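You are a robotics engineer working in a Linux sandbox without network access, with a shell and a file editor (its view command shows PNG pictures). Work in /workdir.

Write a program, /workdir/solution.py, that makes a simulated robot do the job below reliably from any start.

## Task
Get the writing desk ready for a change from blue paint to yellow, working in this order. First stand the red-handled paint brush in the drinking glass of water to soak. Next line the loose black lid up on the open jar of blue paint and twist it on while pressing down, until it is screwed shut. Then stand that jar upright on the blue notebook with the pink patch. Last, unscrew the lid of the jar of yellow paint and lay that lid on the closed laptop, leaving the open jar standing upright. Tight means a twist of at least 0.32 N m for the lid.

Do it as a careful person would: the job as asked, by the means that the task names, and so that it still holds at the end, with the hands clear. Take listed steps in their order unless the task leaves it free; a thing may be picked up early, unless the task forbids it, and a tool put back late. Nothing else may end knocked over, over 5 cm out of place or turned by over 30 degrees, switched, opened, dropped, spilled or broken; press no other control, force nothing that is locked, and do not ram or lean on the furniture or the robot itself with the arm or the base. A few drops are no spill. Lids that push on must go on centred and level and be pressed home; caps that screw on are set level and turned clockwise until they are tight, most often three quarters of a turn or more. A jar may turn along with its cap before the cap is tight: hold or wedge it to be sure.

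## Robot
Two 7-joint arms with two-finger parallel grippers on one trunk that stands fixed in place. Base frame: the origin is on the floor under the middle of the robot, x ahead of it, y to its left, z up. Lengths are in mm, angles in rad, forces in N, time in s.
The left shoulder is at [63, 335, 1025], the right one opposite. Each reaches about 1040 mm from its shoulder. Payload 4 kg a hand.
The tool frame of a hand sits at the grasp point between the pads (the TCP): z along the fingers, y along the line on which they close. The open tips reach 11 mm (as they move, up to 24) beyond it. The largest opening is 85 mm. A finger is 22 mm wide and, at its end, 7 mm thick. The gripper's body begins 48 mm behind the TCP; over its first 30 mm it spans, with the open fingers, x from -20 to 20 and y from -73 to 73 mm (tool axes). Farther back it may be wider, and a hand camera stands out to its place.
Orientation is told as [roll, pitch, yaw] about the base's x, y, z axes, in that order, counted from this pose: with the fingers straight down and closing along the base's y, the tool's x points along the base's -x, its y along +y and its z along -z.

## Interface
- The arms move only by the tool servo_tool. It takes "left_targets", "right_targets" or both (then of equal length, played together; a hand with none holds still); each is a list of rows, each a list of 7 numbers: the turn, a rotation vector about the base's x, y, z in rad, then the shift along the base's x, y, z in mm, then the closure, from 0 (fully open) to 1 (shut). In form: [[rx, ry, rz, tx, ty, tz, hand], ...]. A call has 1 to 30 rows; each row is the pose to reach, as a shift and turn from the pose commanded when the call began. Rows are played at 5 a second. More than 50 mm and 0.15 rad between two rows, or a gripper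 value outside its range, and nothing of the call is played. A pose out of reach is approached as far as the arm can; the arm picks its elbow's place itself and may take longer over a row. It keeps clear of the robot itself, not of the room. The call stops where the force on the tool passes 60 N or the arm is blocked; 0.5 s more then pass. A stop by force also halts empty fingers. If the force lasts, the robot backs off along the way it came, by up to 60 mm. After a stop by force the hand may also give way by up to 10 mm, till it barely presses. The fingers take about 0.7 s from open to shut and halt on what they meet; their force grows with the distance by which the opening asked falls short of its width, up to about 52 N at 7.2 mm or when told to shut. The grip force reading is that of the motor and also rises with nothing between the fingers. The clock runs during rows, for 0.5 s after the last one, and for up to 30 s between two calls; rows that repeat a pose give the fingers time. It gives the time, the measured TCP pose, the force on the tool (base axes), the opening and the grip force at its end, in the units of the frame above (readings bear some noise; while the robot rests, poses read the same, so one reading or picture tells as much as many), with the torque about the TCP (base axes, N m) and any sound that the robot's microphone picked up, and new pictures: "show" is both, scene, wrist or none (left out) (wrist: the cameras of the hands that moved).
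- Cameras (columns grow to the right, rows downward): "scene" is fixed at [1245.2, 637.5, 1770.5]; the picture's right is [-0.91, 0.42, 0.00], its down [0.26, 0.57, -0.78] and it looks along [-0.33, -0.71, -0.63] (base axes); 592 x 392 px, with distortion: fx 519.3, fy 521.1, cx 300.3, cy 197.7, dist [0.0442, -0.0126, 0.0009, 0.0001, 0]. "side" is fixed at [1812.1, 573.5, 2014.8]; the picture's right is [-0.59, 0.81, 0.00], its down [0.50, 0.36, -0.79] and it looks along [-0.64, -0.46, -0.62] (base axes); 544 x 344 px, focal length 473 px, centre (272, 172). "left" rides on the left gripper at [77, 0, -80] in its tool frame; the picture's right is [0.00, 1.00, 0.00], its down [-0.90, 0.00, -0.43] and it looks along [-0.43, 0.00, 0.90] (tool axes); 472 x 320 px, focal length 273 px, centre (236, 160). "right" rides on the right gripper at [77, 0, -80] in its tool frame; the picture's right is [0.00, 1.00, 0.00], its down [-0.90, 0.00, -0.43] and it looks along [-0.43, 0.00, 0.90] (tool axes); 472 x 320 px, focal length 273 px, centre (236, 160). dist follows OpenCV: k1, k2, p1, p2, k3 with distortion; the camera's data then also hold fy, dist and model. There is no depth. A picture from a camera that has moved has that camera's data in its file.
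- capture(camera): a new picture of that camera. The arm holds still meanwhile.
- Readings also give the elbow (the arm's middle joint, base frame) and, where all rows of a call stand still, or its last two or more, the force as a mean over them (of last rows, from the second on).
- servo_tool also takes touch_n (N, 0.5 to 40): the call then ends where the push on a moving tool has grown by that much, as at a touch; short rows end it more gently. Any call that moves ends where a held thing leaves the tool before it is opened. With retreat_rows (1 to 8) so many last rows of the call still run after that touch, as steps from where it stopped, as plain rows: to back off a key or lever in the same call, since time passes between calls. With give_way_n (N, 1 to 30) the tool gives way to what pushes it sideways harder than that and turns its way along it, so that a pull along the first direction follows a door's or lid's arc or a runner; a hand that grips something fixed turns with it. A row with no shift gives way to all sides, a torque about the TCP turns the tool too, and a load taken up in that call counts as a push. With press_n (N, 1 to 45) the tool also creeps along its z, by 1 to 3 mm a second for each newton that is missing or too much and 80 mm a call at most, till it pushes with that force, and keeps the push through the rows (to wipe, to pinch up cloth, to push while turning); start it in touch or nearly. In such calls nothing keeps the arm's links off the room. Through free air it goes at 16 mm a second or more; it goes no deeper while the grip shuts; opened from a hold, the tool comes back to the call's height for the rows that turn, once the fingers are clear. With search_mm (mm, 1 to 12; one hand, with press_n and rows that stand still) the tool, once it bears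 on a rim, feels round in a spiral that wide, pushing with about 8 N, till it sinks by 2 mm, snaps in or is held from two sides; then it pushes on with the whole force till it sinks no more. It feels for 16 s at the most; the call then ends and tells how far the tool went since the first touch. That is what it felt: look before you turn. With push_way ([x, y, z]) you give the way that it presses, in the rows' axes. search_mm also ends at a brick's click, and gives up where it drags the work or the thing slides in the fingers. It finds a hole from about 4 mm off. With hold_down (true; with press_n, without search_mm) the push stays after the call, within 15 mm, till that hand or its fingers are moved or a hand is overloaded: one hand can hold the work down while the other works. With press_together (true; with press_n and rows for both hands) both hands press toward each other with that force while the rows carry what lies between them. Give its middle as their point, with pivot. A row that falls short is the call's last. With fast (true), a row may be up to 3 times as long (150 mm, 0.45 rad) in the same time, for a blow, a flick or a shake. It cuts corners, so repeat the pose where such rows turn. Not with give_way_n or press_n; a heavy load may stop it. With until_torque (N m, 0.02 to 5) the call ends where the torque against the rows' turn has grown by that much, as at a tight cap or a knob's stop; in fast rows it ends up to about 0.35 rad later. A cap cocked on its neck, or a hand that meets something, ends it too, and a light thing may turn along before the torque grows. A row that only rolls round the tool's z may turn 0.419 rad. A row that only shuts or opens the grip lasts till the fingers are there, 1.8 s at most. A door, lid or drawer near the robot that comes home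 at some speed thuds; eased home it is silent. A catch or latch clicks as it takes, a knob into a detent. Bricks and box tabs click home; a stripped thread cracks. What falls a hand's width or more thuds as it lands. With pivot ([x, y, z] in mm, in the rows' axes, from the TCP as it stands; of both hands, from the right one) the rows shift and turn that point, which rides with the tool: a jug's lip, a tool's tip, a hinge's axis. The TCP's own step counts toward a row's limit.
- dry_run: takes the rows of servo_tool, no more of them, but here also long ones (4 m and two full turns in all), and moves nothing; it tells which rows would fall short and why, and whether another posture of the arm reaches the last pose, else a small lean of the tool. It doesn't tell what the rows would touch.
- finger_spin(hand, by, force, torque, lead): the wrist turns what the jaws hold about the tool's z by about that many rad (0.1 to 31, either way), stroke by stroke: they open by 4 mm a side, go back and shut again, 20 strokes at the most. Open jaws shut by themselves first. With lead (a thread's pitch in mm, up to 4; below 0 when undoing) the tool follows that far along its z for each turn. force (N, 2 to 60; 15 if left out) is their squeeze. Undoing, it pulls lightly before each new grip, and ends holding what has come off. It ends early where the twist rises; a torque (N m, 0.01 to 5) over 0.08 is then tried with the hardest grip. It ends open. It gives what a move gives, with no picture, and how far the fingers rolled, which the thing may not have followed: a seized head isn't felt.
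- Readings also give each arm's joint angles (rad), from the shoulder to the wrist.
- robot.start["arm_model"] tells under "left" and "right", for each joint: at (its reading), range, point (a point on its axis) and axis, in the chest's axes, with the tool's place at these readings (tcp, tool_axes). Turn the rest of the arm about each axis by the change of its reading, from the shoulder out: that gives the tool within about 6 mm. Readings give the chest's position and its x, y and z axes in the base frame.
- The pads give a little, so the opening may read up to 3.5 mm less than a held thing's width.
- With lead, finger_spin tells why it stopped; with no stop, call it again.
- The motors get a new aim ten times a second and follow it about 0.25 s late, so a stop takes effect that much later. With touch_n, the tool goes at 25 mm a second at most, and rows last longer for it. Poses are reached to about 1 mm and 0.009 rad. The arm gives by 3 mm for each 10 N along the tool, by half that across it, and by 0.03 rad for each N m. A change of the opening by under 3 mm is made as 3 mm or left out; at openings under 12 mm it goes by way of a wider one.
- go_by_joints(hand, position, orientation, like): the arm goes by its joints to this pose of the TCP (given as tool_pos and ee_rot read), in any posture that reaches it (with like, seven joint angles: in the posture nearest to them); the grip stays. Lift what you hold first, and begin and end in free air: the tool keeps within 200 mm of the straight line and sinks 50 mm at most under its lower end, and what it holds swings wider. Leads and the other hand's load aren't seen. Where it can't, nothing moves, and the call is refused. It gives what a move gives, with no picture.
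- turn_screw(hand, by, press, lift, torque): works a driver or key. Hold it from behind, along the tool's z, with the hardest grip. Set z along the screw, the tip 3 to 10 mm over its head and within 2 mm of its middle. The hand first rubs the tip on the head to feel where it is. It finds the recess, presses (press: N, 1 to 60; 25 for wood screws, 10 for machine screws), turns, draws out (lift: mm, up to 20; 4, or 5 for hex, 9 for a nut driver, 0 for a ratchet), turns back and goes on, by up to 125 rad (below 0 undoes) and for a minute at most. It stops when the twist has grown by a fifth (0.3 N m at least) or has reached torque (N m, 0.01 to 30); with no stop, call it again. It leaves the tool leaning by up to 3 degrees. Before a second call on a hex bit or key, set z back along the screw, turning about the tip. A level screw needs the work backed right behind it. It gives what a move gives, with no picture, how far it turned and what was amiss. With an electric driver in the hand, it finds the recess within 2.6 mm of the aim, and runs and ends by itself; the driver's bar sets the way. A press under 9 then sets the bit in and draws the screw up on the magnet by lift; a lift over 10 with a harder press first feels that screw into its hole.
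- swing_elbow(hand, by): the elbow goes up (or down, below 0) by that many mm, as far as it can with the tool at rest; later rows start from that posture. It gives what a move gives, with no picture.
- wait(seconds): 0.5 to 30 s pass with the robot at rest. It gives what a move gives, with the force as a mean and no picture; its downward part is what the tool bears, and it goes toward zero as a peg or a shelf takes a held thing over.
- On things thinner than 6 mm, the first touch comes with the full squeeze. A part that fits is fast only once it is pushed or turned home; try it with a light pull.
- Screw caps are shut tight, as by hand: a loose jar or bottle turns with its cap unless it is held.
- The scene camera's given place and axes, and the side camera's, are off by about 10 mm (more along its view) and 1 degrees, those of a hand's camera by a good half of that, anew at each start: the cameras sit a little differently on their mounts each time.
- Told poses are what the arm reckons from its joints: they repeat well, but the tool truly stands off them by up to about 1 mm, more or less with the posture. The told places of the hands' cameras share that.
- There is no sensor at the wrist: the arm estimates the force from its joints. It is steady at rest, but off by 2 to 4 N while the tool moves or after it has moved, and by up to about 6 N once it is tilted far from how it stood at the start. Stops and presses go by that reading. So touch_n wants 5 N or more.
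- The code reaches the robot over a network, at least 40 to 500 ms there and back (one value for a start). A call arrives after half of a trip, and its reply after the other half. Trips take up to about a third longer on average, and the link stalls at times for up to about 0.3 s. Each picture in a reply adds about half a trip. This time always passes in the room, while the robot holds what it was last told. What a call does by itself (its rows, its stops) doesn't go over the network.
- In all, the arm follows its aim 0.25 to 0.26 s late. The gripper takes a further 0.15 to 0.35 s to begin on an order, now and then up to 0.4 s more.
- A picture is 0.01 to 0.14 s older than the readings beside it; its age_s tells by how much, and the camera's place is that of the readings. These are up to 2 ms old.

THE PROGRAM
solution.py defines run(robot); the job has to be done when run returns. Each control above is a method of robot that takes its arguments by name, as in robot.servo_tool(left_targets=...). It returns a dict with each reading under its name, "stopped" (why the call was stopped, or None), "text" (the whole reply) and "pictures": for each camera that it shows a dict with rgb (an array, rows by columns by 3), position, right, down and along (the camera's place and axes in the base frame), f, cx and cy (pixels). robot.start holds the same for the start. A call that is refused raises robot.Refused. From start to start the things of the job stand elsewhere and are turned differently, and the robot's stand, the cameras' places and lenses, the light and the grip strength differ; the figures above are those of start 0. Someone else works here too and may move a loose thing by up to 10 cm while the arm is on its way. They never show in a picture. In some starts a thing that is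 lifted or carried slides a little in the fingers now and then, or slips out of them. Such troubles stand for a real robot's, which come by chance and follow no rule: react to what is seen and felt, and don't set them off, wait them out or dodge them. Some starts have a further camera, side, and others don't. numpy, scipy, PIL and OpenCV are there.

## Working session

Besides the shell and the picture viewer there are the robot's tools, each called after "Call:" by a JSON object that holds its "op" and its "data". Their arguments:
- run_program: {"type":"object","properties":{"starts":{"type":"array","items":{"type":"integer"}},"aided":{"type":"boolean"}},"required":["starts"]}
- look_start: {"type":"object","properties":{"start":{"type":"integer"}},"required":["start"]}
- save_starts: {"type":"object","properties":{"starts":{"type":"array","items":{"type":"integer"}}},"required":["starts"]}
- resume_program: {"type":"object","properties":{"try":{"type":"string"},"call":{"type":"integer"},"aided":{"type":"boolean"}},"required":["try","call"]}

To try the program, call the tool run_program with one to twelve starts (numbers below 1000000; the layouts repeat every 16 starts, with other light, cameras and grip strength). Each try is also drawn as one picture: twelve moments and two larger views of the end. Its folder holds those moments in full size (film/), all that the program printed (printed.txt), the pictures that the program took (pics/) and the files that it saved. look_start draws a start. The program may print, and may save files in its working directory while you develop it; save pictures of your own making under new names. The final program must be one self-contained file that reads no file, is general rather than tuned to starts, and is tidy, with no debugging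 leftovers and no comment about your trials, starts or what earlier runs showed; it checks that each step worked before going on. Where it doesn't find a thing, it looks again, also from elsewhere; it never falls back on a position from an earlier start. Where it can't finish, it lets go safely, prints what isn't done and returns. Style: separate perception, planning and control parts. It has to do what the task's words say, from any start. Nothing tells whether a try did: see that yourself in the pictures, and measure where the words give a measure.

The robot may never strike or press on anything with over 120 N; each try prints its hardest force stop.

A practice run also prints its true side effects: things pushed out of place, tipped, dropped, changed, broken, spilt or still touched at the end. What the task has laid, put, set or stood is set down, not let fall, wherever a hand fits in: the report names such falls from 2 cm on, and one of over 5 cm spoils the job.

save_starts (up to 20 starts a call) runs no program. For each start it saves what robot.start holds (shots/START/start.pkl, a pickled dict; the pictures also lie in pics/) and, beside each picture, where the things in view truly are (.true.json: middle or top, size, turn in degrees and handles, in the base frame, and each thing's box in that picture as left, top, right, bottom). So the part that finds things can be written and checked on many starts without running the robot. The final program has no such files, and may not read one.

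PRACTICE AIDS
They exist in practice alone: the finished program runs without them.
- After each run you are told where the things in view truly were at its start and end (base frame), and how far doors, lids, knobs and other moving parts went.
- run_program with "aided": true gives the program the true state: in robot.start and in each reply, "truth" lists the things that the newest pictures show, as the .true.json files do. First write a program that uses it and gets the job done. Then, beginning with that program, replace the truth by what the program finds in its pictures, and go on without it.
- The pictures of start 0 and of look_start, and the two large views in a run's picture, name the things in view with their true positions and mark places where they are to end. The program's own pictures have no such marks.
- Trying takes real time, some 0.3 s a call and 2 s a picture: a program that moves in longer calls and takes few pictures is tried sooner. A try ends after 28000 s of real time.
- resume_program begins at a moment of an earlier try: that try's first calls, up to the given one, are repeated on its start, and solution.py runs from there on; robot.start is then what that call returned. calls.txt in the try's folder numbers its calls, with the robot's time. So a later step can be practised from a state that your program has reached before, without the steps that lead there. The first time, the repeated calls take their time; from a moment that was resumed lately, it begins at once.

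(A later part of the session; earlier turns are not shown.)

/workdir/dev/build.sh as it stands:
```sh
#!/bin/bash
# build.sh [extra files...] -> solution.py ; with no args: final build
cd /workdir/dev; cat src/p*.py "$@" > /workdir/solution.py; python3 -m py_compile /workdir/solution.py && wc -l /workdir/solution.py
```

```bash
cd /workdir/dev && ./build.sh trace.py && wc -l src/* ../solution.py
```

```text
1811 /workdir/solution.py
   240 src/p1_geometry.py
   444 src/p2_perception.py
   488 src/p3_planning.py
   156 src/p4_control.py
   277 src/p5_skills.py
   152 src/p6_job.py
  1811 ../solution.py
  3568 total
```

```bash
cd /workdir/dev && cat src/p6_job.py
```

```text
# ======================================================================================
# The job
# ======================================================================================

class Job:
    ROUNDS = 16  # of looking and acting; five or six do when all goes well

    def __init__(self, robot):
        self.hands = Hands(robot)
        self.lid_tight = self.lid_laid = self.glass_shifted = False
        self.steps = [("stand the brush in the glass", self.brush_soaks, self.soak_brush),
                      ("screw the lid onto the blue jar", lambda: self.lid_tight, self.close_blue_jar),
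                      ("stand the blue jar on the notebook", self.jar_on_notebook, self.shelve_blue_jar),
                      ("lay the yellow jar's lid on the laptop", self.yellow_jar_open, self.open_yellow_jar)]

    @property
    def world(self):
        return self.hands.world

    def brush_soaks(self):
        return self.world.brush is not None and self.world.brush.standing

    def jar_on_notebook(self):
        return self.lid_tight and self.world.notebook.inset(self.world.blue_jar) > JAR_RADIUS

    def yellow_jar_open(self):
        """A lid that was felt to land on the laptop counts as there unless it shows elsewhere."""
        world = self.world
        return (self.lid_tight and "yellow_jar" not in world.capped
                and (self.lid_laid if world.lid is None else world.laptop.inset(world.lid) > 0))

    def wanted(self, world):
        """The things that have to show on the desk."""
        jar = "yellow_jar" if self.lid_tight else "blue_jar"
        loose = ["lid"] if jar not in world.capped and not self.lid_laid else []
        return ["notebook", "laptop", "brush", "glass", "blue_jar", "yellow_jar", *loose]

    def find_station(self, name, tilts):
        """Make room, as far as needed, for both hands to work on a jar."""
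        def fetched():
            return plan_station(self.world, name, tilts) or (
                self.hands.carry(name, lambda feet: station_costs(self.world, name, tilts, feet))
                and plan_station(self.world, name, tilts))

        station = fetched()
        if not station and self.world.lid is not None and self.world.notebook.inset(self.world.lid) < 0:
            station = self.hands.carry("lid", lambda feet: parking_costs(self.world, feet)) and fetched()
        if not station and not self.brush_soaks() and not self.glass_shifted:
            self.glass_shifted = self.hands.carry("glass", lambda feet: glass_costs(self.world, name, feet))
            station = self.glass_shifted and fetched()
        if not station:
            raise Trouble(f"there is no room to work on the {name.replace('_', ' ')}")
        return station

    def soak_brush(self):
        """The blue jar is made accessible first, since the standing brush may bar the way to it."""
        hands, brush = self.hands, self.world.brush
        grip = brush_grip(brush.foot, brush.heading)
        if brush_room(hands.obstacles(hands.right, "brush"), grip) < 0:
            hands.fetch_brush()
        elif not self.lid_tight and not plan_station(self.world, "blue_jar", [0.0]):
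            self.find_station("blue_jar", [0.0])
        else:
            lean = plan_lean(self.world, brush.mapped(grip.to_own), hands.obstacles(hands.right, "brush", "glass"))
            hands.stand_brush(lean, hands.take_brush())

    def close_blue_jar(self):
        hands, station = self.hands, self.find_station("blue_jar", [0.0])
        hands.hold_jar("blue_jar", station)
        jar = self.world.blue_jar
        if "blue_jar" in self.world.capped:
            hands.unscrew(jar, station)
        else:
            grips = free_grips(UPRIGHT_LID_HANDLE, self.world.lid, hands.obstacles(hands.right, "lid"))
            if not grips:
                raise Trouble("there is no room to take the lid")
            hands.take("lid", LID_HANDLE, grips[0])
        hands.travel(hands.right, neck_grip(jar, station.sweep[1], 0.0).shifted(30 * UP))
        hands.seat_lid(jar)
        hands.load, self.world.lid, self.world.capped = None, None, self.world.capped | {"blue_jar"}
        if hands.screw_on(jar, station) < 0.5 * np.pi:
            raise Trouble("the lid is stuck askew on the jar")
        self.lid_tight = True
        hands.release(LID_OPENING)
        hands.free_jar()

    def shelve_blue_jar(self):
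        if not self.hands.carry("blue_jar", lambda feet: slab_costs(self.world.notebook, feet)):
            raise Trouble("there is no way for the blue jar to the notebook")

    def open_yellow_jar(self):
        hands = self.hands
        if "yellow_jar" in self.world.capped:
            enough = tilt_for_laptop(self.world)
            station = self.find_station("yellow_jar", sorted(np.arange(0, 37, 6) * DEG, key=lambda tilt: (tilt < enough, tilt)))
            hands.hold_jar("yellow_jar", station)
            hands.unscrew(self.world.yellow_jar, station)
            self.world.capped -= {"yellow_jar"}
            hands.free_jar()

        def lay_lid():
            return hands.carry("lid", lambda feet: slab_costs(self.world.laptop, feet))

        if not (lay_lid() or hands.carry("lid", lambda feet: regrip_costs(self.world, feet)) and lay_lid()):
            raise Trouble("there is no way for the lid to the laptop")
        self.lid_laid = True

    def undone(self):
        return [(words, action) for words, done, action in self.steps if not done()]

    def give_up(self, trouble):
        print(f"Stopping: {trouble}.")
        try:
            self.hands.let_go()
        except Trouble as further:
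            print(f"The hands are not clear: {further}.")
        print("Not done: " + "; ".join(words for words, _ in self.undone()) + ".")

    def look_round(self):
        """Survey the desk; once more if something is missing, since it may have been on the move."""
        try:
            self.hands.survey(self.wanted)
        except Trouble as trouble:
            print(f"While looking the desk over: {trouble}.")
            self.hands.let_go()
            self.hands.survey(self.wanted)

    def work(self):
        """Look the desk over and do the first step that is not done, until none is left."""
        self.hands.get_ready()
        for _ in range(self.ROUNDS):
            self.look_round()
            if not self.undone():
                return
            words, action = self.undone()[0]
            try:
                action()
            except Trouble as trouble:
                print(f"While trying to {words}: {trouble}.")
                self.hands.let_go()
        raise Trouble("too many attempts have failed")


def run(robot):
    job = Job(robot)
    try:
        job.work()
        print("All steps are done.")
    except Trouble as trouble:
        job.give_up(trouble)
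```

```bash
cd /workdir/dev && cat src/p5_skills.py src/p4_control.py
```

```text
HUB = Pose([520.0, -355.0, 1030.0], -30 * DEG)  # where the right hand is free to turn
RIGHT_POSTURE = [0.0, 0.35, 0.0, 1.45, 0.0, 1.35, -0.5]  # at the hub, with shoulder and wrist unwound
LEFT_POSTURE = [0.8, 1.0, 0.3, 1.8, 0.0, -1.0, 2.5]  # with the elbow inward, high over the chair
VANTAGES = (  # the place looked at (along, deep), the hand's heading and tilt, the camera's distance
    [(110, 80, 30, 0, 400), (200, 50, -75, 45, 400), (350, 170, -45, 45, 420), (390, 180, 25, 22, 400),
     (520, 170, 10, 35, 410), (720, 220, 15, 52, 480)],
    [(660, 110, 45, 42, 440), (560, 260, -15, 55, 500), (430, 80, -30, 25, 410), (380, 240, -30, 30, 380),
     (140, 80, -90, 35, 380), (110, 140, 60, 0, 400)])
TIGHT, SNUG = 0.7, 0.45  # N m; the lid is turned until it stands the first, well over the 0.32 asked


@dataclass
class Load:
    """What the right hand carries: its name, and its foot and outline in the tool's frame."""
    name: str
    foot: np.ndarray
    points: np.ndarray
    origin: Pose = None  # the grip with which it was taken off the desk


class Hands:
    """What the two hands can do together, and what they know of the desk."""

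    def __init__(self, robot):
        self.rig = Rig(robot)
        self.left, self.right = self.rig.left, self.rig.right
        self.world, self.load = World(), None
        self.overview = None  # what the parked left hand saw as the last survey began

    def obstacles(self, arm, *without):
        other = self.rig.other(arm)
        return Obstacles(self.world, without, (other.pose, other.opening))

    def travel(self, arm, goal):
        points = hand_points(round(arm.opening))
        if arm is self.right and self.load:
            obstacles = self.obstacles(arm, self.load.name)
            arm.move(*plan_travel(arm.side, arm.pose, goal, obstacles, points, self.load.points), step=SLOW, turn=0.07)
        else:
            arm.move(*plan_travel(arm.side, arm.pose, goal, self.obstacles(arm), points), step=FAST)

    def get_ready(self):
        """Find the desk, bring both arms into their postures and calibrate the left camera."""
        views = [self.rig.view(arm, self.rig.robot.start["pictures"][arm.side]) for arm in (self.left, self.right)]
        for heading in (-180, -105, -30):
            self.right.move(Pose(HUB.p, heading * DEG), step=FAST)
            if self.world.desk is None:
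                views.append(self.right.look())
                self.world.desk = find_desk(views)
        if self.world.desk is None:
            raise Trouble("the desk is not to be seen")
        park, views = parking_pose(self.world.desk), []
        self.left.jump(park, LEFT_POSTURE)
        for along, rise, turn, tilt in ((-90, 30, 25, 10), (0, 70, 5, 20), (70, 20, -10, 5), (0, 0, 0, 0)):
            self.left.move(Pose(park.p + along * self.world.desk.along + rise * UP, park.heading + turn * DEG,
                                park.tilt + tilt * DEG), step=FAST)
            views.append(self.left.look())
        self.left.calibration = calibrate(views, self.left.frame)

    def stand_back(self):
        """Bring both hands away from the desk, and their arms into their usual postures."""
        self.travel(self.right, HUB)
        joints = self.right.read("joint angles")
        if joints[[1, 5]].min() < 0 or abs(joints[[0, 4]]).max() > 1.5:
            self.right.jump(HUB, RIGHT_POSTURE)
        park = parking_pose(self.world.desk)
        if length(self.left.pose.p - park.p) > 30:
            self.travel(self.left, park)
            self.left.jump(park, LEFT_POSTURE)

    def survey(self, wanted):
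        """Look the desk over, from further places if one of the wanted things does not show."""
        self.right.open_to(FULL_OPENING)
        self.stand_back()
        self.overview, views = self.left.look(), []
        for vantages in VANTAGES:
            for along, deep, heading, tilt, distance in vantages:
                vantage = looking_pose(self.world.desk.point(along, deep), heading * DEG, tilt * DEG, distance)
                self.travel(self.right, vantage)
                views.append(self.right.look())
            if self.right.calibration is None:
                self.right.calibration = calibrate(views, self.right.frame)
                views = [View(view.picture, view.blockers, self.right.calibration) for view in views]
                self.world.desk = find_desk(views) or self.world.desk
            world = find_things(views, self.world)
            missing = [name for name in wanted(world) if getattr(world, name) is None]
            if not missing:
                self.world = world
                return
        raise Trouble("there is no sign of the " + " and the ".join(missing).replace("_", " "))

    def look_again(self, name, radius=8.0):
        """Make sure that a round thing is still in its place, and measure that from nearby."""
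        foot = find_again([self.right.look()], self.world, name, radius)
        if foot is None:
            raise Trouble(f"the {name.replace('_', ' ')} is no longer where it was")
        shift = foot - getattr(self.world, name)
        setattr(self.world, name, foot)
        return shift

    def take(self, name, handle, grip):
        """Take hold of a round thing with the right hand."""
        self.right.open_to(handle.opening)
        self.travel(self.right, grip.backed(STANDOFF))
        grip = grip.shifted(self.look_again(name))
        self.right.approach(grip)
        self.right.grasp(handle.width)
        self.take_up(name, getattr(self.world, name), grip)
        self.right.move(grip.shifted((CRUISING[MAT_Z] - MAT_Z) * UP))

    def take_up(self, name, foot, origin=None):
        """Note that the right hand now holds a round thing."""
        hand = self.right.frame
        self.load = Load(name, hand.to_own(foot), hand.to_own(outline_of(name, foot)), origin)

    def release(self, opening):
        """Open the right hand and draw it back."""
        self.right.open_to(opening)
        self.load = None
        self.right.move(self.right.pose.backed(STANDOFF))

    def carry(self, name, cost_of):
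        """Set a round thing down at a place that cost_of rates well. Tells whether there was one."""
        if self.load:
            setattr(self.world, name, self.right.frame.to_base(self.load.foot))
        carry = plan_carry(self.world, name, cost_of, self.obstacles(self.right, name), self.load and self.right.pose)
        if carry is None:
            return False
        if not self.load:
            self.take(name, carry.handle, carry.grip)
        arrived = self.right.bring(self.right.pose.shifted((carry.route[0].p[2] - self.right.pose.p[2]) * UP), *carry.route[1:])
        foot = self.right.frame.to_base(self.load.foot)
        setattr(self.world, name, at_height(foot, self.world.surface(foot)))
        if self.right.holding:
            self.right.touch_down(self.right.pose.p[2] - foot[2] + self.world.surface(foot))
        self.release(carry.handle.opening)
        if not arrived:
            raise Trouble(f"the {name.replace('_', ' ')} has slipped")
        return True

    def hold_jar(self, name, station):
        """Steady a jar with the left hand, under the eye of the right one, and measure where it then is."""
        self.left.open_to(JAR_OPENING)
        self.travel(self.left, station.hold.backed(STANDOFF))
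        self.right.open_to(LID_OPENING)
        self.travel(self.right, neck_grip(getattr(self.world, name), np.mean(station.sweep), station.tilt).backed(STANDOFF))
        hold = station.hold.shifted(self.look_again(name))
        self.left.move(hold.backed(STANDOFF - 15), hold, within=2.0)
        self.left.grasp(JAR_HANDLES[0].width)
        self.look_again(name)

    def free_jar(self):
        """Open the left hand and draw it back, if it is at a jar."""
        if self.left.closure == 1:
            self.left.open_to(JAR_OPENING)
        if self.left.pose.p[2] < MAT_Z + 60 and self.world.desk.coordinates(self.left.pose.p)[1] > 10:
            self.left.move(self.left.pose.backed(STANDOFF))

    def seat_lid(self, jar):
        """Set the held lid on a jar so that it sinks over the neck."""
        pose = self.right.pose
        seated = neck_grip(jar, pose.heading, pose.tilt).shifted(3 * UP)
        for aside in (np.zeros(3), *3 * level(pose.heading + np.arange(4) * np.pi / 2)):
            self.right.move(seated.shifted(aside + 16 * UP), within=1.5)
            if self.right.touch_down(seated.p[2]) > 3:
                self.right.play([[0.0] * 6 + [1.0]] * 2, press_n=10, search_mm=6)
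            if self.right.holding and self.right.pose.p[2] < seated.p[2] + 3:
                return
            self.right.move(self.right.pose.shifted(10 * UP))
        raise Trouble("the lid does not sink onto the jar's neck")

    def regrip_lid(self, jar, heading, tilt, rise):
        """Take the lid on a jar anew, at another heading."""
        self.right.open_to(REGRIP_OPENING)
        self.right.follow([self.right.pose.shifted(5 * UP)], SLOW)
        self.right.move(*neck_grip(jar, np.linspace(self.right.pose.heading, heading, 7)[1:], tilt).shifted(rise * UP),
                        within=2.0)
        self.right.grasp(LID_HANDLE.width)

    def screw_on(self, jar, station):
        """Press the seated lid down and turn it clockwise until it is tight. Gives the angle turned."""
        turned, snug = 0.0, False
        while turned < 3 * np.pi:
            start = self.right.pose.heading
            angle, step, torque = (max(station.sweep[0] - start, -0.6), 0.025, TIGHT) if snug else (station.sweep[0] - start, 0.08, SNUG)
            stopped = self.right.twist(jar, angle, step, press_n=10, push_way=(-UP).tolist(), until_torque=torque)
            turned += start - self.right.pose.heading
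            if not self.right.holding:
                raise Trouble("the lid has left the fingers")
            if stopped and snug:
                return turned
            snug = stopped
            self.regrip_lid(jar, station.sweep[1], station.tilt, 1.0)
        raise Trouble("the lid turns without getting tight")

    def unscrew(self, jar, station):
        """Turn the lid counterclockwise until a light pull lifts it off."""
        grip, turned = neck_grip(jar, station.sweep[0], station.tilt), 0.0
        self.travel(self.right, grip.backed(STANDOFF))
        self.right.approach(grip)
        self.right.grasp(LID_HANDLE.width)
        while 0 < turned < 1.4 * np.pi or self.right.creep(18, touch_n=8):
            if turned > 5 * np.pi:
                raise Trouble("the lid does not come off")
            self.regrip_lid(jar, station.sweep[0], station.tilt, min(3.0, THREAD_PITCH * turned / (2 * np.pi)))
            self.right.twist(jar, station.span, 0.08, until_torque=2.0)
            turned += max(self.right.pose.heading - station.sweep[0], 0.2)
            grip = self.right.pose
        self.take_up("lid", lid_on(jar) + (self.right.pose.p[2] - grip.p[2] + 3) * UP)

    def take_brush(self, place=BRUSH_GRIP, turn=0.0, tilt=0.0):
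        """Pick the lying brush up. Gives it in the tool's frame."""
        brush = self.world.brush
        self.right.open_to(BRUSH_OPENING)
        self.travel(self.right, brush_grip(brush.foot, brush.heading, place, turn, tilt).backed(STANDOFF))
        brush = find_brush_again([self.right.look()], brush)
        if brush is None:
            raise Trouble("the brush is no longer where it was")
        grip = brush_grip(brush.foot, brush.heading, place, turn, tilt)
        self.right.approach(grip)
        self.right.grasp(7.0, 4.5)
        self.world.brush = gripped_brush(brush, place, turn)
        held = self.world.brush.mapped(grip.to_own)
        self.load = Load("brush", held.tip, brush_points(held), grip)
        self.right.move(grip.shifted(25 * UP))
        return held

    def fetch_brush(self):
        """Lay a brush that has come to lie awkwardly back on the notebook."""
        how, landing = plan_brush_fetch(self.world, self.obstacles(self.right, "brush"))
        self.take_brush(*how)
        self.travel(self.right, landing.shifted(25 * UP))
        self.right.touch_down(landing.p[2])
        self.release(BRUSH_OPENING)

    def watch_glass(self):
        """Make sure with the left camera that the glass has stayed in place since the survey."""
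        view = self.left.look()
        if glass_change(self.overview, view, self.world.glass) > 0.12:
            raise Trouble("the glass is no longer where it was")
        return view

    def stand_brush(self, lean, held):
        """Let the held brush down into the glass, and let go of it there."""
        glass = self.world.glass
        self.travel(self.right, soaking_pose(glass, max(lean, -15 * DEG), held).shifted(BRUSH_HOVER * UP))
        held = find_held_brush(self.watch_glass(), self.right.frame, held)
        if held is None:
            raise Trouble("the brush is not to be seen in the hand")
        goal = soaking_pose(glass, lean, held)
        self.right.move(goal.shifted(BRUSH_HOVER * UP))
        try:
            if self.right.follow([goal], 5.0, touch_n=7) and self.right.pose.p[2] > goal.p[2] + 30:
                raise Trouble("the brush does not go into the glass")
            self.watch_glass()
        except Trouble:
            self.right.move(goal.shifted(BRUSH_HOVER * UP))
            raise
        self.world.brush = held.mapped(self.right.frame.to_base)
        self.release(BRUSH_OPENING)

    def let_go(self):
        """Set down what the right hand carries and draw both hands clear."""
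        if self.load and self.right.holding and self.load.origin is None:
            self.free_jar()
            self.carry("lid", lambda feet: regrip_costs(self.world, feet))
        elif self.load and self.right.holding:
            origin = self.load.origin
            if apart(self.right.pose.p, origin.p) > 8:
                self.travel(self.right, origin.shifted(30 * UP))
            self.right.touch_down(origin.p[2])
        if self.right.pose.p[2] < MAT_Z + 200:
            self.release(min(FULL_OPENING, self.right.opening + 16) if self.right.holding else max(self.right.opening, 20))
        self.load = None
        self.free_jar()


# ======================================================================================
# Control: moving, gripping, feeling and looking
# ======================================================================================

FINGERS_DOWN = np.diag([-1.0, 1.0, -1.0])  # the tool's axes at zero roll, pitch and yaw
MOST_ROWS = 30
FAST, SLOW, CREEP = 35.0, 12.0, 1.5  # mm a row


class Rig:
    """The robot with its two arms and its latest readings."""

    def __init__(self, robot):
        self.robot, self.readings = robot, dict(robot.start)
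        self.left, self.right = Arm(self, "left", 135 * DEG), Arm(self, "right", -30 * DEG)

    def call(self, control, **arguments):
        try:
            reply = getattr(self.robot, control)(**arguments)
        except self.robot.Refused as refusal:
            raise Trouble(f"{control} was refused: {refusal}") from refusal
        self.readings.update(reply)
        return reply

    def other(self, arm):
        return self.right if arm is self.left else self.left

    def view(self, arm, picture):
        """A picture of this arm's camera, without what the hands hide."""
        other = self.other(arm)
        boxes = corners_of(hand_boxes(arm.opening)[:FINGER_BOXES])
        others = corners_of(np.r_[hand_boxes(other.opening), WRIST_BOXES])
        return View(picture, [*arm.pose.to_base(boxes), *other.pose.to_base(others)], arm.calibration)


class Arm:
    def __init__(self, rig, side, middle_heading):
        self.rig, self.side, self.middle_heading = rig, side, middle_heading
        self.closure, self.calibration = 0.0, None

    def read(self, name):
        return np.array(self.rig.readings[f"{self.side}_{name}"], float)

    @property
    def opening(self):
        return float(self.read("grip_width"))

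    @property
    def frame(self):
        return Frame(self.read("tool_pos"), Rotation.from_euler("xyz", self.read("ee_rot")).as_matrix() @ FINGERS_DOWN)

    @property
    def pose(self):
        frame = self.frame
        heading = self.middle_heading + wrapped(heading_of(frame.R[:, 1]) + np.pi / 2 - self.middle_heading)
        return Pose(frame.p, heading, np.arctan2(frame.R[2, 0], -frame.R[2, 2]))

    def look(self):
        return self.rig.view(self, self.rig.call("capture", camera=self.side)["pictures"][self.side])

    def rows(self, poses):
        here = self.frame
        turns = Rotation.from_matrix(poses.R @ here.R.T).as_rotvec()
        return np.c_[turns, poses.p - here.p, np.full(len(turns), self.closure)].tolist()

    def play(self, rows, **options):
        """Gives the reason for which the rows were stopped, or None."""
        return self.rig.call("servo_tool", **{f"{self.side}_targets": rows}, **options)["stopped"]

    def follow(self, route, step, turn=0.12, **options):
        """Go along the waypoints. Gives the reason of a stop, or None."""
        poses = sampled([self.pose, *route], step, turn)
        for first in range(0, len(poses.p), MOST_ROWS):
            stop = self.play(self.rows(poses[first:first + MOST_ROWS]), **options)
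            if stop:
                return stop
        return None

    def move(self, *route, step=SLOW, within=4.0, **options):
        """Go along the waypoints and end within so many mm of the last one."""
        goal = route[-1]
        for waypoints in (route, [goal], [goal]):
            stop = self.follow(waypoints, step, **options)
            if stop:
                raise Trouble(f"the {self.side} hand was {stop}")
            miss = max(length(self.frame.p - goal.p), 60 * length(self.frame.R - goal.R).max())
            if miss < within:
                return
            if length(self.read("ft_force")) > 15:
                break
        if miss > 4.0:
            raise Trouble(f"the {self.side} hand fell {miss:.0f} mm short")

    def bring(self, *route):
        """Take a load along the waypoints, a short way at a time. Tells whether it stayed put in the fingers."""
        width, poses = self.opening, sampled([self.pose, *route], SLOW, 0.1)
        for first in range(0, len(poses.p), 4):
            part = poses[first:first + 4]
            if self.play(self.rows(part)) or abs(self.opening - width) > 2 or length(self.frame.p - part.p[-1]) > 6:
                return False
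        return True

    def approach(self, grip):
        """Go in to a grip along the fingers, so slowly that they would not strike anything hard."""
        self.move(grip.backed(STANDOFF - 15), grip, step=5.0, within=1.5, touch_n=12)

    def jump(self, pose, like):
        """Go by joints, into the posture nearest to the given angles."""
        angles = Rotation.from_matrix(pose.R @ FINGERS_DOWN).as_euler("xyz")
        self.rig.call("go_by_joints", hand=self.side, position=pose.p.tolist(), orientation=angles.tolist(), like=like)
        self.move(pose)

    def open_to(self, opening):
        self.closure = 1 - opening / FULL_OPENING
        self.play([[0.0] * 6 + [self.closure]] * 2)

    def grasp(self, width, tolerance=3.5):
        """Shut the fingers on something of this width."""
        self.open_to(0.0)
        if abs(self.opening - width) > tolerance:
            raise Trouble(f"the {self.side} hand grips {self.opening:.0f} mm instead of {width:.0f}")

    @property
    def holding(self):
        return self.closure == 1 and self.opening > 2.5

    def creep(self, rise, **options):
        """Go slowly up or down. Tells whether something stopped the hand on the way."""
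        held, count = self.holding, min(MOST_ROWS, 1 + int(abs(rise) / CREEP))
        stop = self.play([[0.0] * 5 + [z, self.closure] for z in np.linspace(0, rise, count + 1)[1:].tolist()], **options)
        if held and not self.holding:
            raise Trouble(f"the {self.side} hand lost what it held")
        return stop is not None

    def touch_down(self, height):
        """Go down until the hand bears on something. Gives how far over the expected height that is.

        A stretched arm feels little of a force, so the last steps go by whether the hand still follows.
        """
        self.creep(height + 3 - self.pose.p[2], touch_n=6)
        aim = self.pose.p[2]
        while self.pose.p[2] - aim < 1.3:
            if aim < height - 22:
                raise Trouble(f"the {self.side} hand felt nothing where it expected to")
            aim = min(aim, self.pose.p[2]) - 1
            self.creep(-1.0)
        self.creep(1.5)
        return self.pose.p[2] - height

    def twist(self, axis, angle, step, **options):
        """Turn about the vertical through a point, following a thread. Tells whether it was stopped."""
        turns = np.linspace(0, angle, 1 + min(MOST_ROWS, int(np.ceil(abs(angle) / step))))[1:]
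        poses = self.pose.turned(turns, axis).shifted(THREAD_PITCH * turns[:, None] / (2 * np.pi) * UP)
        return self.play(self.rows(poses), **options) is not None
```

Call:
{"op": "run_program", "data": {"starts": [3008,3026,3044,3061]}}

```text
start 3008: the program ran to its end; ended at 617 s after 343 calls; force stops 0; side effects: none; picture: runs/031_start3008/film.png
truly, at the start (base frame, mm): paint brush middle [469.0, -532.0, 776.0], turned -135.0 degrees; water glass top [742.0, -366.0, 770.0], turned 94.0 degrees; paint jar middle [815.0, -496.0, 795.0], turned -139.0 degrees; notebook middle [541.0, -541.0, 766.0], turned 138.0 degrees; paint jar middle [785.0, -234.0, 795.0], turned 135.0 degrees; laptop middle [1088.0, -288.0, 766.0], turned 46.0 degrees; desk lamp arm middle [621.0, -737.0, 1034.0], turned to -0.3 degrees (shut -10.0, open 80.0); desk lamp head middle [683.0, -682.0, 1223.0], turned to 0.0 degrees (shut -50.0, open 10.0); lid middle [786.0, -234.0, 826.0], turned 135.0 degrees; desk lamp switch middle [598.0, -670.0, 795.0], turned to -0.0 degrees (shut 0.0, open 50.0); charm drawing middle [567.0, -878.0, 1145.0], turned 171.0 degrees; potted snake plant middle [375.0, -847.0, 895.0], turned 135.0 degrees; charm drawing middle [568.0, -878.0, 1009.0], turned 171.0 degrees; lid middle [616.0, -389.0, 769.0], turned 134.0 degrees; desk lamp middle [617.0, -695.0, 789.0], turned 135.0 degrees; drinking glass middle [742.0, -366.0, 823.0], turned 94.0 degrees
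truly, at the end (base frame, mm): paint brush middle [762.0, -388.0, 878.0], turned -138.0 degrees; water glass top [742.0, -366.0, 770.0], turned 94.0 degrees; paint jar middle [551.0, -523.0, 806.0], turned -94.0 degrees; notebook middle [541.0, -541.0, 766.0], turned 138.0 degrees; paint jar middle [788.0, -235.0, 795.0], turned 135.0 degrees; laptop middle [1088.0, -288.0, 766.0], turned 46.0 degrees; pin box middle [1004.0, -467.0, 1168.0], turned -135.0 degrees; sticker pack middle [1082.0, -389.0, 1178.0], turned -135.0 degrees; drinking glass middle [742.0, -366.0, 823.0], turned 94.0 degrees; woven desk mat middle [934.0, -276.0, 761.0], its own corners [[1313.0, -157.0, 761.0], [1058.0, 103.0, 761.0], [558.0, -386.0, 761.0], [812.0, -645.0, 761.0]], 100% lying open; lid middle [1016.0, -323.0, 785.0], turned 69.0 degrees; bead box middle [1075.0, -396.0, 1294.0], turned -135.0 degrees; greeting note middle [1089.0, -466.0, 960.0], turned -135.0 degrees; postcard pack middle [993.0, -477.0, 1297.0], turned -135.0 degrees; binder clip jaw middle [875.0, -590.0, 1139.0], turned to -0.0 degrees (shut 0.0, open 30.0); brush pen middle [926.0, -578.0, 995.0], turned -135.0 degrees
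truly, parts that move: desk lamp arm turns from -10 (shut) to 80 (open) degrees: -0.3 at the start, -0.3 to -0.3 on the way, -0.3 at the end; desk lamp head turns from -50 (shut) to 10 (open) degrees: 0 at the start, 0 to 0.1 on the way, 0.1 at the end; desk lamp switch turns from 0 (shut) to 50 (open) degrees: -0 at the start, -0 to -0 on the way, -0 at the end; binder clip jaw turns from 0 (shut) to 30 (open) degrees: -0 at the start, -0 to -0 on the way, -0 at the end; binder clip jaw turns from 0 (shut) to 30 (open) degrees: -0 at the start, -0 to -0 on the way, -0 at the end; binder clip jaw turns from 0 (shut) to 30 (open) degrees: -0 at the start, -0 to -0 on the way, -0 at the end; binder clip jaw turns from 0 (shut) to 30 (open) degrees: -0 at the start, -0 to -0 on the way, -0 at the end; writing desk drawer slides from 0 (shut) to 270 (open) mm: 0 at the start, 0 to 0 on the way, 0 at the end
While trying to stand the brush in the glass: the right hand was stopped in row 5 (right hand): the held thing left the tool; the commanded pose is now the measured one.
All steps are done.

start 3026: the program ran to its end; ended at 487 s after 262 calls; force stops 0; side effects: none; picture: runs/031_start3026/film.png
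truly, at the start (base frame, mm): paint brush middle [469.0, -532.0, 776.0], turned -135.0 degrees; water glass top [769.0, -486.0, 770.0], turned -90.0 degrees; paint jar middle [740.0, -310.0, 795.0], turned -47.0 degrees; notebook middle [541.0, -541.0, 766.0], turned 138.0 degrees; paint jar middle [785.0, -234.0, 795.0], turned 135.0 degrees; laptop middle [1040.0, -145.0, 766.0], turned -162.0 degrees; desk lamp arm middle [621.0, -737.0, 1034.0], turned to -0.3 degrees (shut -10.0, open 80.0); desk lamp head middle [683.0, -682.0, 1223.0], turned to 0.0 degrees (shut -50.0, open 10.0); potted snake plant middle [375.0, -847.0, 895.0], turned 135.0 degrees; charm drawing middle [567.0, -878.0, 1145.0], turned 171.0 degrees; desk lamp switch middle [598.0, -670.0, 795.0], turned to -0.0 degrees (shut 0.0, open 50.0); charm drawing middle [568.0, -878.0, 1009.0], turned 171.0 degrees; stone middle [305.0, -813.0, 807.0], turned 171.0 degrees; charm drawing middle [566.0, -878.0, 1284.0], turned 171.0 degrees; lid middle [617.0, -388.0, 769.0], turned 133.0 degrees; desk lamp middle [617.0, -695.0, 789.0], turned 135.0 degrees
truly, at the end (base frame, mm): paint brush middle [780.0, -513.0, 878.0], turned -166.0 degrees; water glass top [769.0, -486.0, 770.0], turned -90.0 degrees; paint jar middle [549.0, -521.0, 806.0], turned -34.0 degrees; notebook middle [541.0, -541.0, 766.0], turned 138.0 degrees; paint jar middle [787.0, -236.0, 795.0], turned 134.0 degrees; laptop middle [1043.0, -144.0, 766.0], turned -163.0 degrees; pin box middle [1004.0, -467.0, 1168.0], turned -135.0 degrees; sticker pack middle [1082.0, -389.0, 1178.0], turned -135.0 degrees; lid middle [946.0, -158.0, 785.0], turned 54.0 degrees; woven desk mat middle [934.0, -276.0, 761.0],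 its own corners [[1313.0, -157.0, 761.0], [1059.0, 102.0, 761.0], [558.0, -386.0, 761.0], [812.0, -645.0, 761.0]], 100% lying open; bead box middle [1075.0, -396.0, 1294.0], turned -135.0 degrees; postcard pack middle [993.0, -477.0, 1297.0], turned -135.0 degrees; greeting note middle [1089.0, -466.0, 960.0], turned -135.0 degrees; binder clip jaw middle [875.0, -590.0, 1139.0], turned to -0.0 degrees (shut 0.0, open 30.0); binder clip middle [878.0, -593.0, 1135.0], turned 135.0 degrees; brush pen middle [926.0, -578.0, 995.0], turned -135.0 degrees
truly, parts that move: desk lamp arm turns from -10 (shut) to 80 (open) degrees: -0.3 at the start, -0.3 to -0.3 on the way, -0.3 at the end; desk lamp head turns from -50 (shut) to 10 (open) degrees: 0 at the start, 0 to 0.2 on the way, 0.2 at the end; desk lamp switch turns from 0 (shut) to 50 (open) degrees: -0 at the start, -0 to -0 on the way, -0 at the end; binder clip jaw turns from 0 (shut) to 30 (open) degrees: -0 at the start, -0 to -0 on the way, -0 at the end; binder clip jaw turns from 0 (shut) to 30 (open) degrees: -0 at the start, -0 to -0 on the way, -0 at the end; binder clip jaw turns from 0 (shut) to 30 (open) degrees: -0 at the start, -0 to -0 on the way, -0 at the end; binder clip jaw turns from 0 (shut) to 30 (open) degrees: -0 at the start, -0 to -0 on the way, -0 at the end; laptop lid turns from 0 (shut) to 105 (open) degrees: -0 at the start, -0 to -0 on the way, -0 at the end
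All steps are done.

start 3044: the program ran to its end; ended at 681 s after 373 calls; force stops 0; side effects: none; picture: runs/031_start3044/film.png
truly, at the start (base frame, mm): paint brush middle [504.0, -497.0, 776.0], turned -135.0 degrees; water glass top [776.0, -408.0, 770.0], turned -126.0 degrees; paint jar middle [897.0, -424.0, 795.0], turned 128.0 degrees; notebook middle [576.0, -506.0, 766.0], turned 138.0 degrees; paint jar middle [821.0, -198.0, 795.0], turned 135.0 degrees; laptop middle [1078.0, -109.0, 766.0], turned -19.0 degrees; desk lamp arm middle [657.0, -702.0, 1034.0], turned to -0.3 degrees (shut -10.0, open 80.0); charm drawing middle [603.0, -843.0, 1009.0], turned 171.0 degrees; desk lamp head middle [719.0, -646.0, 1223.0], turned to 0.0 degrees (shut -50.0, open 10.0); desk lamp switch middle [633.0, -634.0, 795.0], turned to -0.0 degrees (shut 0.0, open 50.0); charm drawing middle [602.0, -843.0, 1145.0], turned 171.0 degrees; potted snake plant middle [410.0, -812.0, 895.0], turned 135.0 degrees; desk lamp middle [653.0, -660.0, 789.0], turned 135.0 degrees; stone middle [340.0, -778.0, 807.0], turned 171.0 degrees; desk tray middle [721.0, -644.0, 783.0], turned 135.0 degrees; fair pass middle [812.0, -706.0, 1220.0], turned -135.0 degrees
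truly, at the end (base frame, mm): paint brush middle [757.0, -428.0, 878.0], turned -159.0 degrees; water glass top [734.0, -409.0, 770.0], turned -127.0 degrees; paint jar middle [588.0, -495.0, 806.0], turned 158.0 degrees; notebook middle [576.0, -506.0, 766.0], turned 138.0 degrees; paint jar middle [821.0, -199.0, 795.0], turned 136.0 degrees; laptop middle [1078.0, -109.0, 766.0], turned -19.0 degrees; lid middle [588.0, -495.0, 836.0], turned -81.0 degrees; drinking glass middle [735.0, -408.0, 824.0], turned -127.0 degrees; desk lamp arm middle [657.0, -702.0, 1034.0], turned to -0.3 degrees (shut -10.0, open 80.0); desk lamp head middle [719.0, -646.0, 1223.0], turned to 0.1 degrees (shut -50.0, open 10.0); binder clip jaw middle [887.0, -578.0, 1139.0], turned to -0.0 degrees (shut 0.0, open 30.0); desk lamp switch middle [633.0, -634.0, 795.0], turned to -0.0 degrees (shut 0.0, open 50.0); binder clip jaw middle [910.0, -555.0, 1139.0], turned to -0.0 degrees (shut 0.0, open 30.0); desk lamp middle [653.0, -660.0, 789.0], turned 135.0 degrees; fair pass middle [849.0, -672.0, 1210.0], turned -135.0 degrees; fair pass middle [835.0, -658.0, 1250.0], turned -135.0 degrees
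truly, parts that move: desk lamp arm turns from -10 (shut) to 80 (open) degrees: -0.3 at the start, -0.3 to -0.3 on the way, -0.3 at the end; desk lamp head turns from -50 (shut) to 10 (open) degrees: 0 at the start, 0 to 0.1 on the way, 0.1 at the end; desk lamp switch turns from 0 (shut) to 50 (open) degrees: -0 at the start, -0 to -0 on the way, -0 at the end; binder clip jaw turns from 0 (shut) to 30 (open) degrees: -0 at the start, -0 to -0 on the way, -0 at the end; binder clip jaw turns from 0 (shut) to 30 (open) degrees: -0 at the start, -0 to -0 on the way, -0 at the end; binder clip jaw turns from 0 (shut) to 30 (open) degrees: -0 at the start, -0 to -0 on the way, -0 at the end; binder clip jaw turns from 0 (shut) to 30 (open) degrees: -0 at the start, -0 to -0 on the way, -0 at the end; laptop lid turns from 0 (shut) to 105 (open) degrees: -0 at the start, -0 to -0 on the way, -0 at the end
All steps are done.

start 3061: the program ran to its end; ended at 528 s after 260 calls; force stops 0; side effects: none; picture: runs/031_start3061/film.png
truly, at the start (base frame, mm): paint brush middle [398.0, -462.0, 776.0], turned -135.0 degrees; water glass top [714.0, -416.0, 770.0], turned 89.0 degrees; paint jar middle [639.0, -337.0, 795.0], turned -148.0 degrees; notebook middle [470.0, -470.0, 766.0], turned 138.0 degrees; paint jar middle [715.0, -163.0, 795.0], turned 135.0 degrees; laptop middle [916.0, -237.0, 766.0], turned -136.0 degrees; desk lamp arm middle [551.0, -667.0, 1034.0], turned to -0.3 degrees (shut -10.0, open 80.0); desk lamp head middle [613.0, -611.0, 1223.0], turned to 0.0 degrees (shut -50.0, open 10.0); desk lamp switch middle [527.0, -599.0, 795.0], turned to -0.0 degrees (shut 0.0, open 50.0); charm drawing middle [496.0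, -808.0, 1145.0], turned 171.0 degrees; charm drawing middle [497.0, -808.0, 1009.0], turned 171.0 degrees; lid middle [715.0, -163.0, 826.0], turned 135.0 degrees; fair pass middle [706.0, -671.0, 1220.0], turned -135.0 degrees; desk lamp middle [547.0, -625.0, 789.0], turned 135.0 degrees; fair pass middle [692.0, -657.0, 1285.0], turned -135.0 degrees; potted snake plant middle [304.0, -776.0, 895.0], turned 135.0 degrees
truly, at the end (base frame, mm): paint brush middle [724.0, -444.0, 878.0], turned -168.0 degrees; water glass top [714.0, -416.0, 770.0], turned 89.0 degrees; paint jar middle [478.0, -458.0, 806.0], turned -121.0 degrees; notebook middle [470.0, -470.0, 766.0], turned 138.0 degrees; paint jar middle [718.0, -164.0, 795.0], turned 134.0 degrees; laptop middle [916.0, -237.0, 766.0], turned -136.0 degrees; pin box middle [933.0, -396.0, 1168.0], turned -135.0 degrees; sticker pack middle [1011.0, -318.0, 1178.0], turned -135.0 degrees; lid middle [795.0, -263.0, 784.0], turned 119.0 degrees; woven desk mat middle [863.0, -205.0, 761.0], its own corners [[1243.0, -86.0, 761.0], [988.0, 173.0, 761.0], [487.0, -315.0, 761.0], [742.0, -575.0, 761.0]], 100% lying open; laptop lid middle [914.0, -235.0, 775.0], turned to -0.0 degrees (shut 0.0, open 105.0); bead box middle [1004.0, -325.0, 1294.0], turned -135.0 degrees; postcard pack middle [923.0, -407.0, 1297.0], turned -135.0 degrees; greeting note middle [1018.0, -396.0, 960.0], turned -135.0 degrees; binder clip jaw middle [804.0, -520.0, 1139.0], turned to -0.0 degrees (shut 0.0, open 30.0); brush pen middle [856.0, -508.0, 995.0], turned -135.0 degrees
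truly, parts that move: desk lamp arm turns from -10 (shut) to 80 (open) degrees: -0.3 at the start, -0.3 to -0.3 on the way, -0.3 at the end; desk lamp head turns from -50 (shut) to 10 (open) degrees: 0 at the start, 0 to 0 on the way, 0 at the end; desk lamp switch turns from 0 (shut) to 50 (open) degrees: -0 at the start, -0 to -0 on the way, -0 at the end; binder clip jaw turns from 0 (shut) to 30 (open) degrees: -0 at the start, -0 to -0 on the way, -0 at the end; binder clip jaw turns from 0 (shut) to 30 (open) degrees: -0 at the start, -0 to -0 on the way, -0 at the end; binder clip jaw turns from 0 (shut) to 30 (open) degrees: -0 at the start, -0 to -0 on the way, -0 at the end; binder clip jaw turns from 0 (shut) to 30 (open) degrees: -0 at the start, -0 to -0 on the way, -0 at the end; laptop lid turns from 0 (shut) to 105 (open) degrees: -0 at the start, -0 to -0 on the way, -0 at the end
All steps are done.
```

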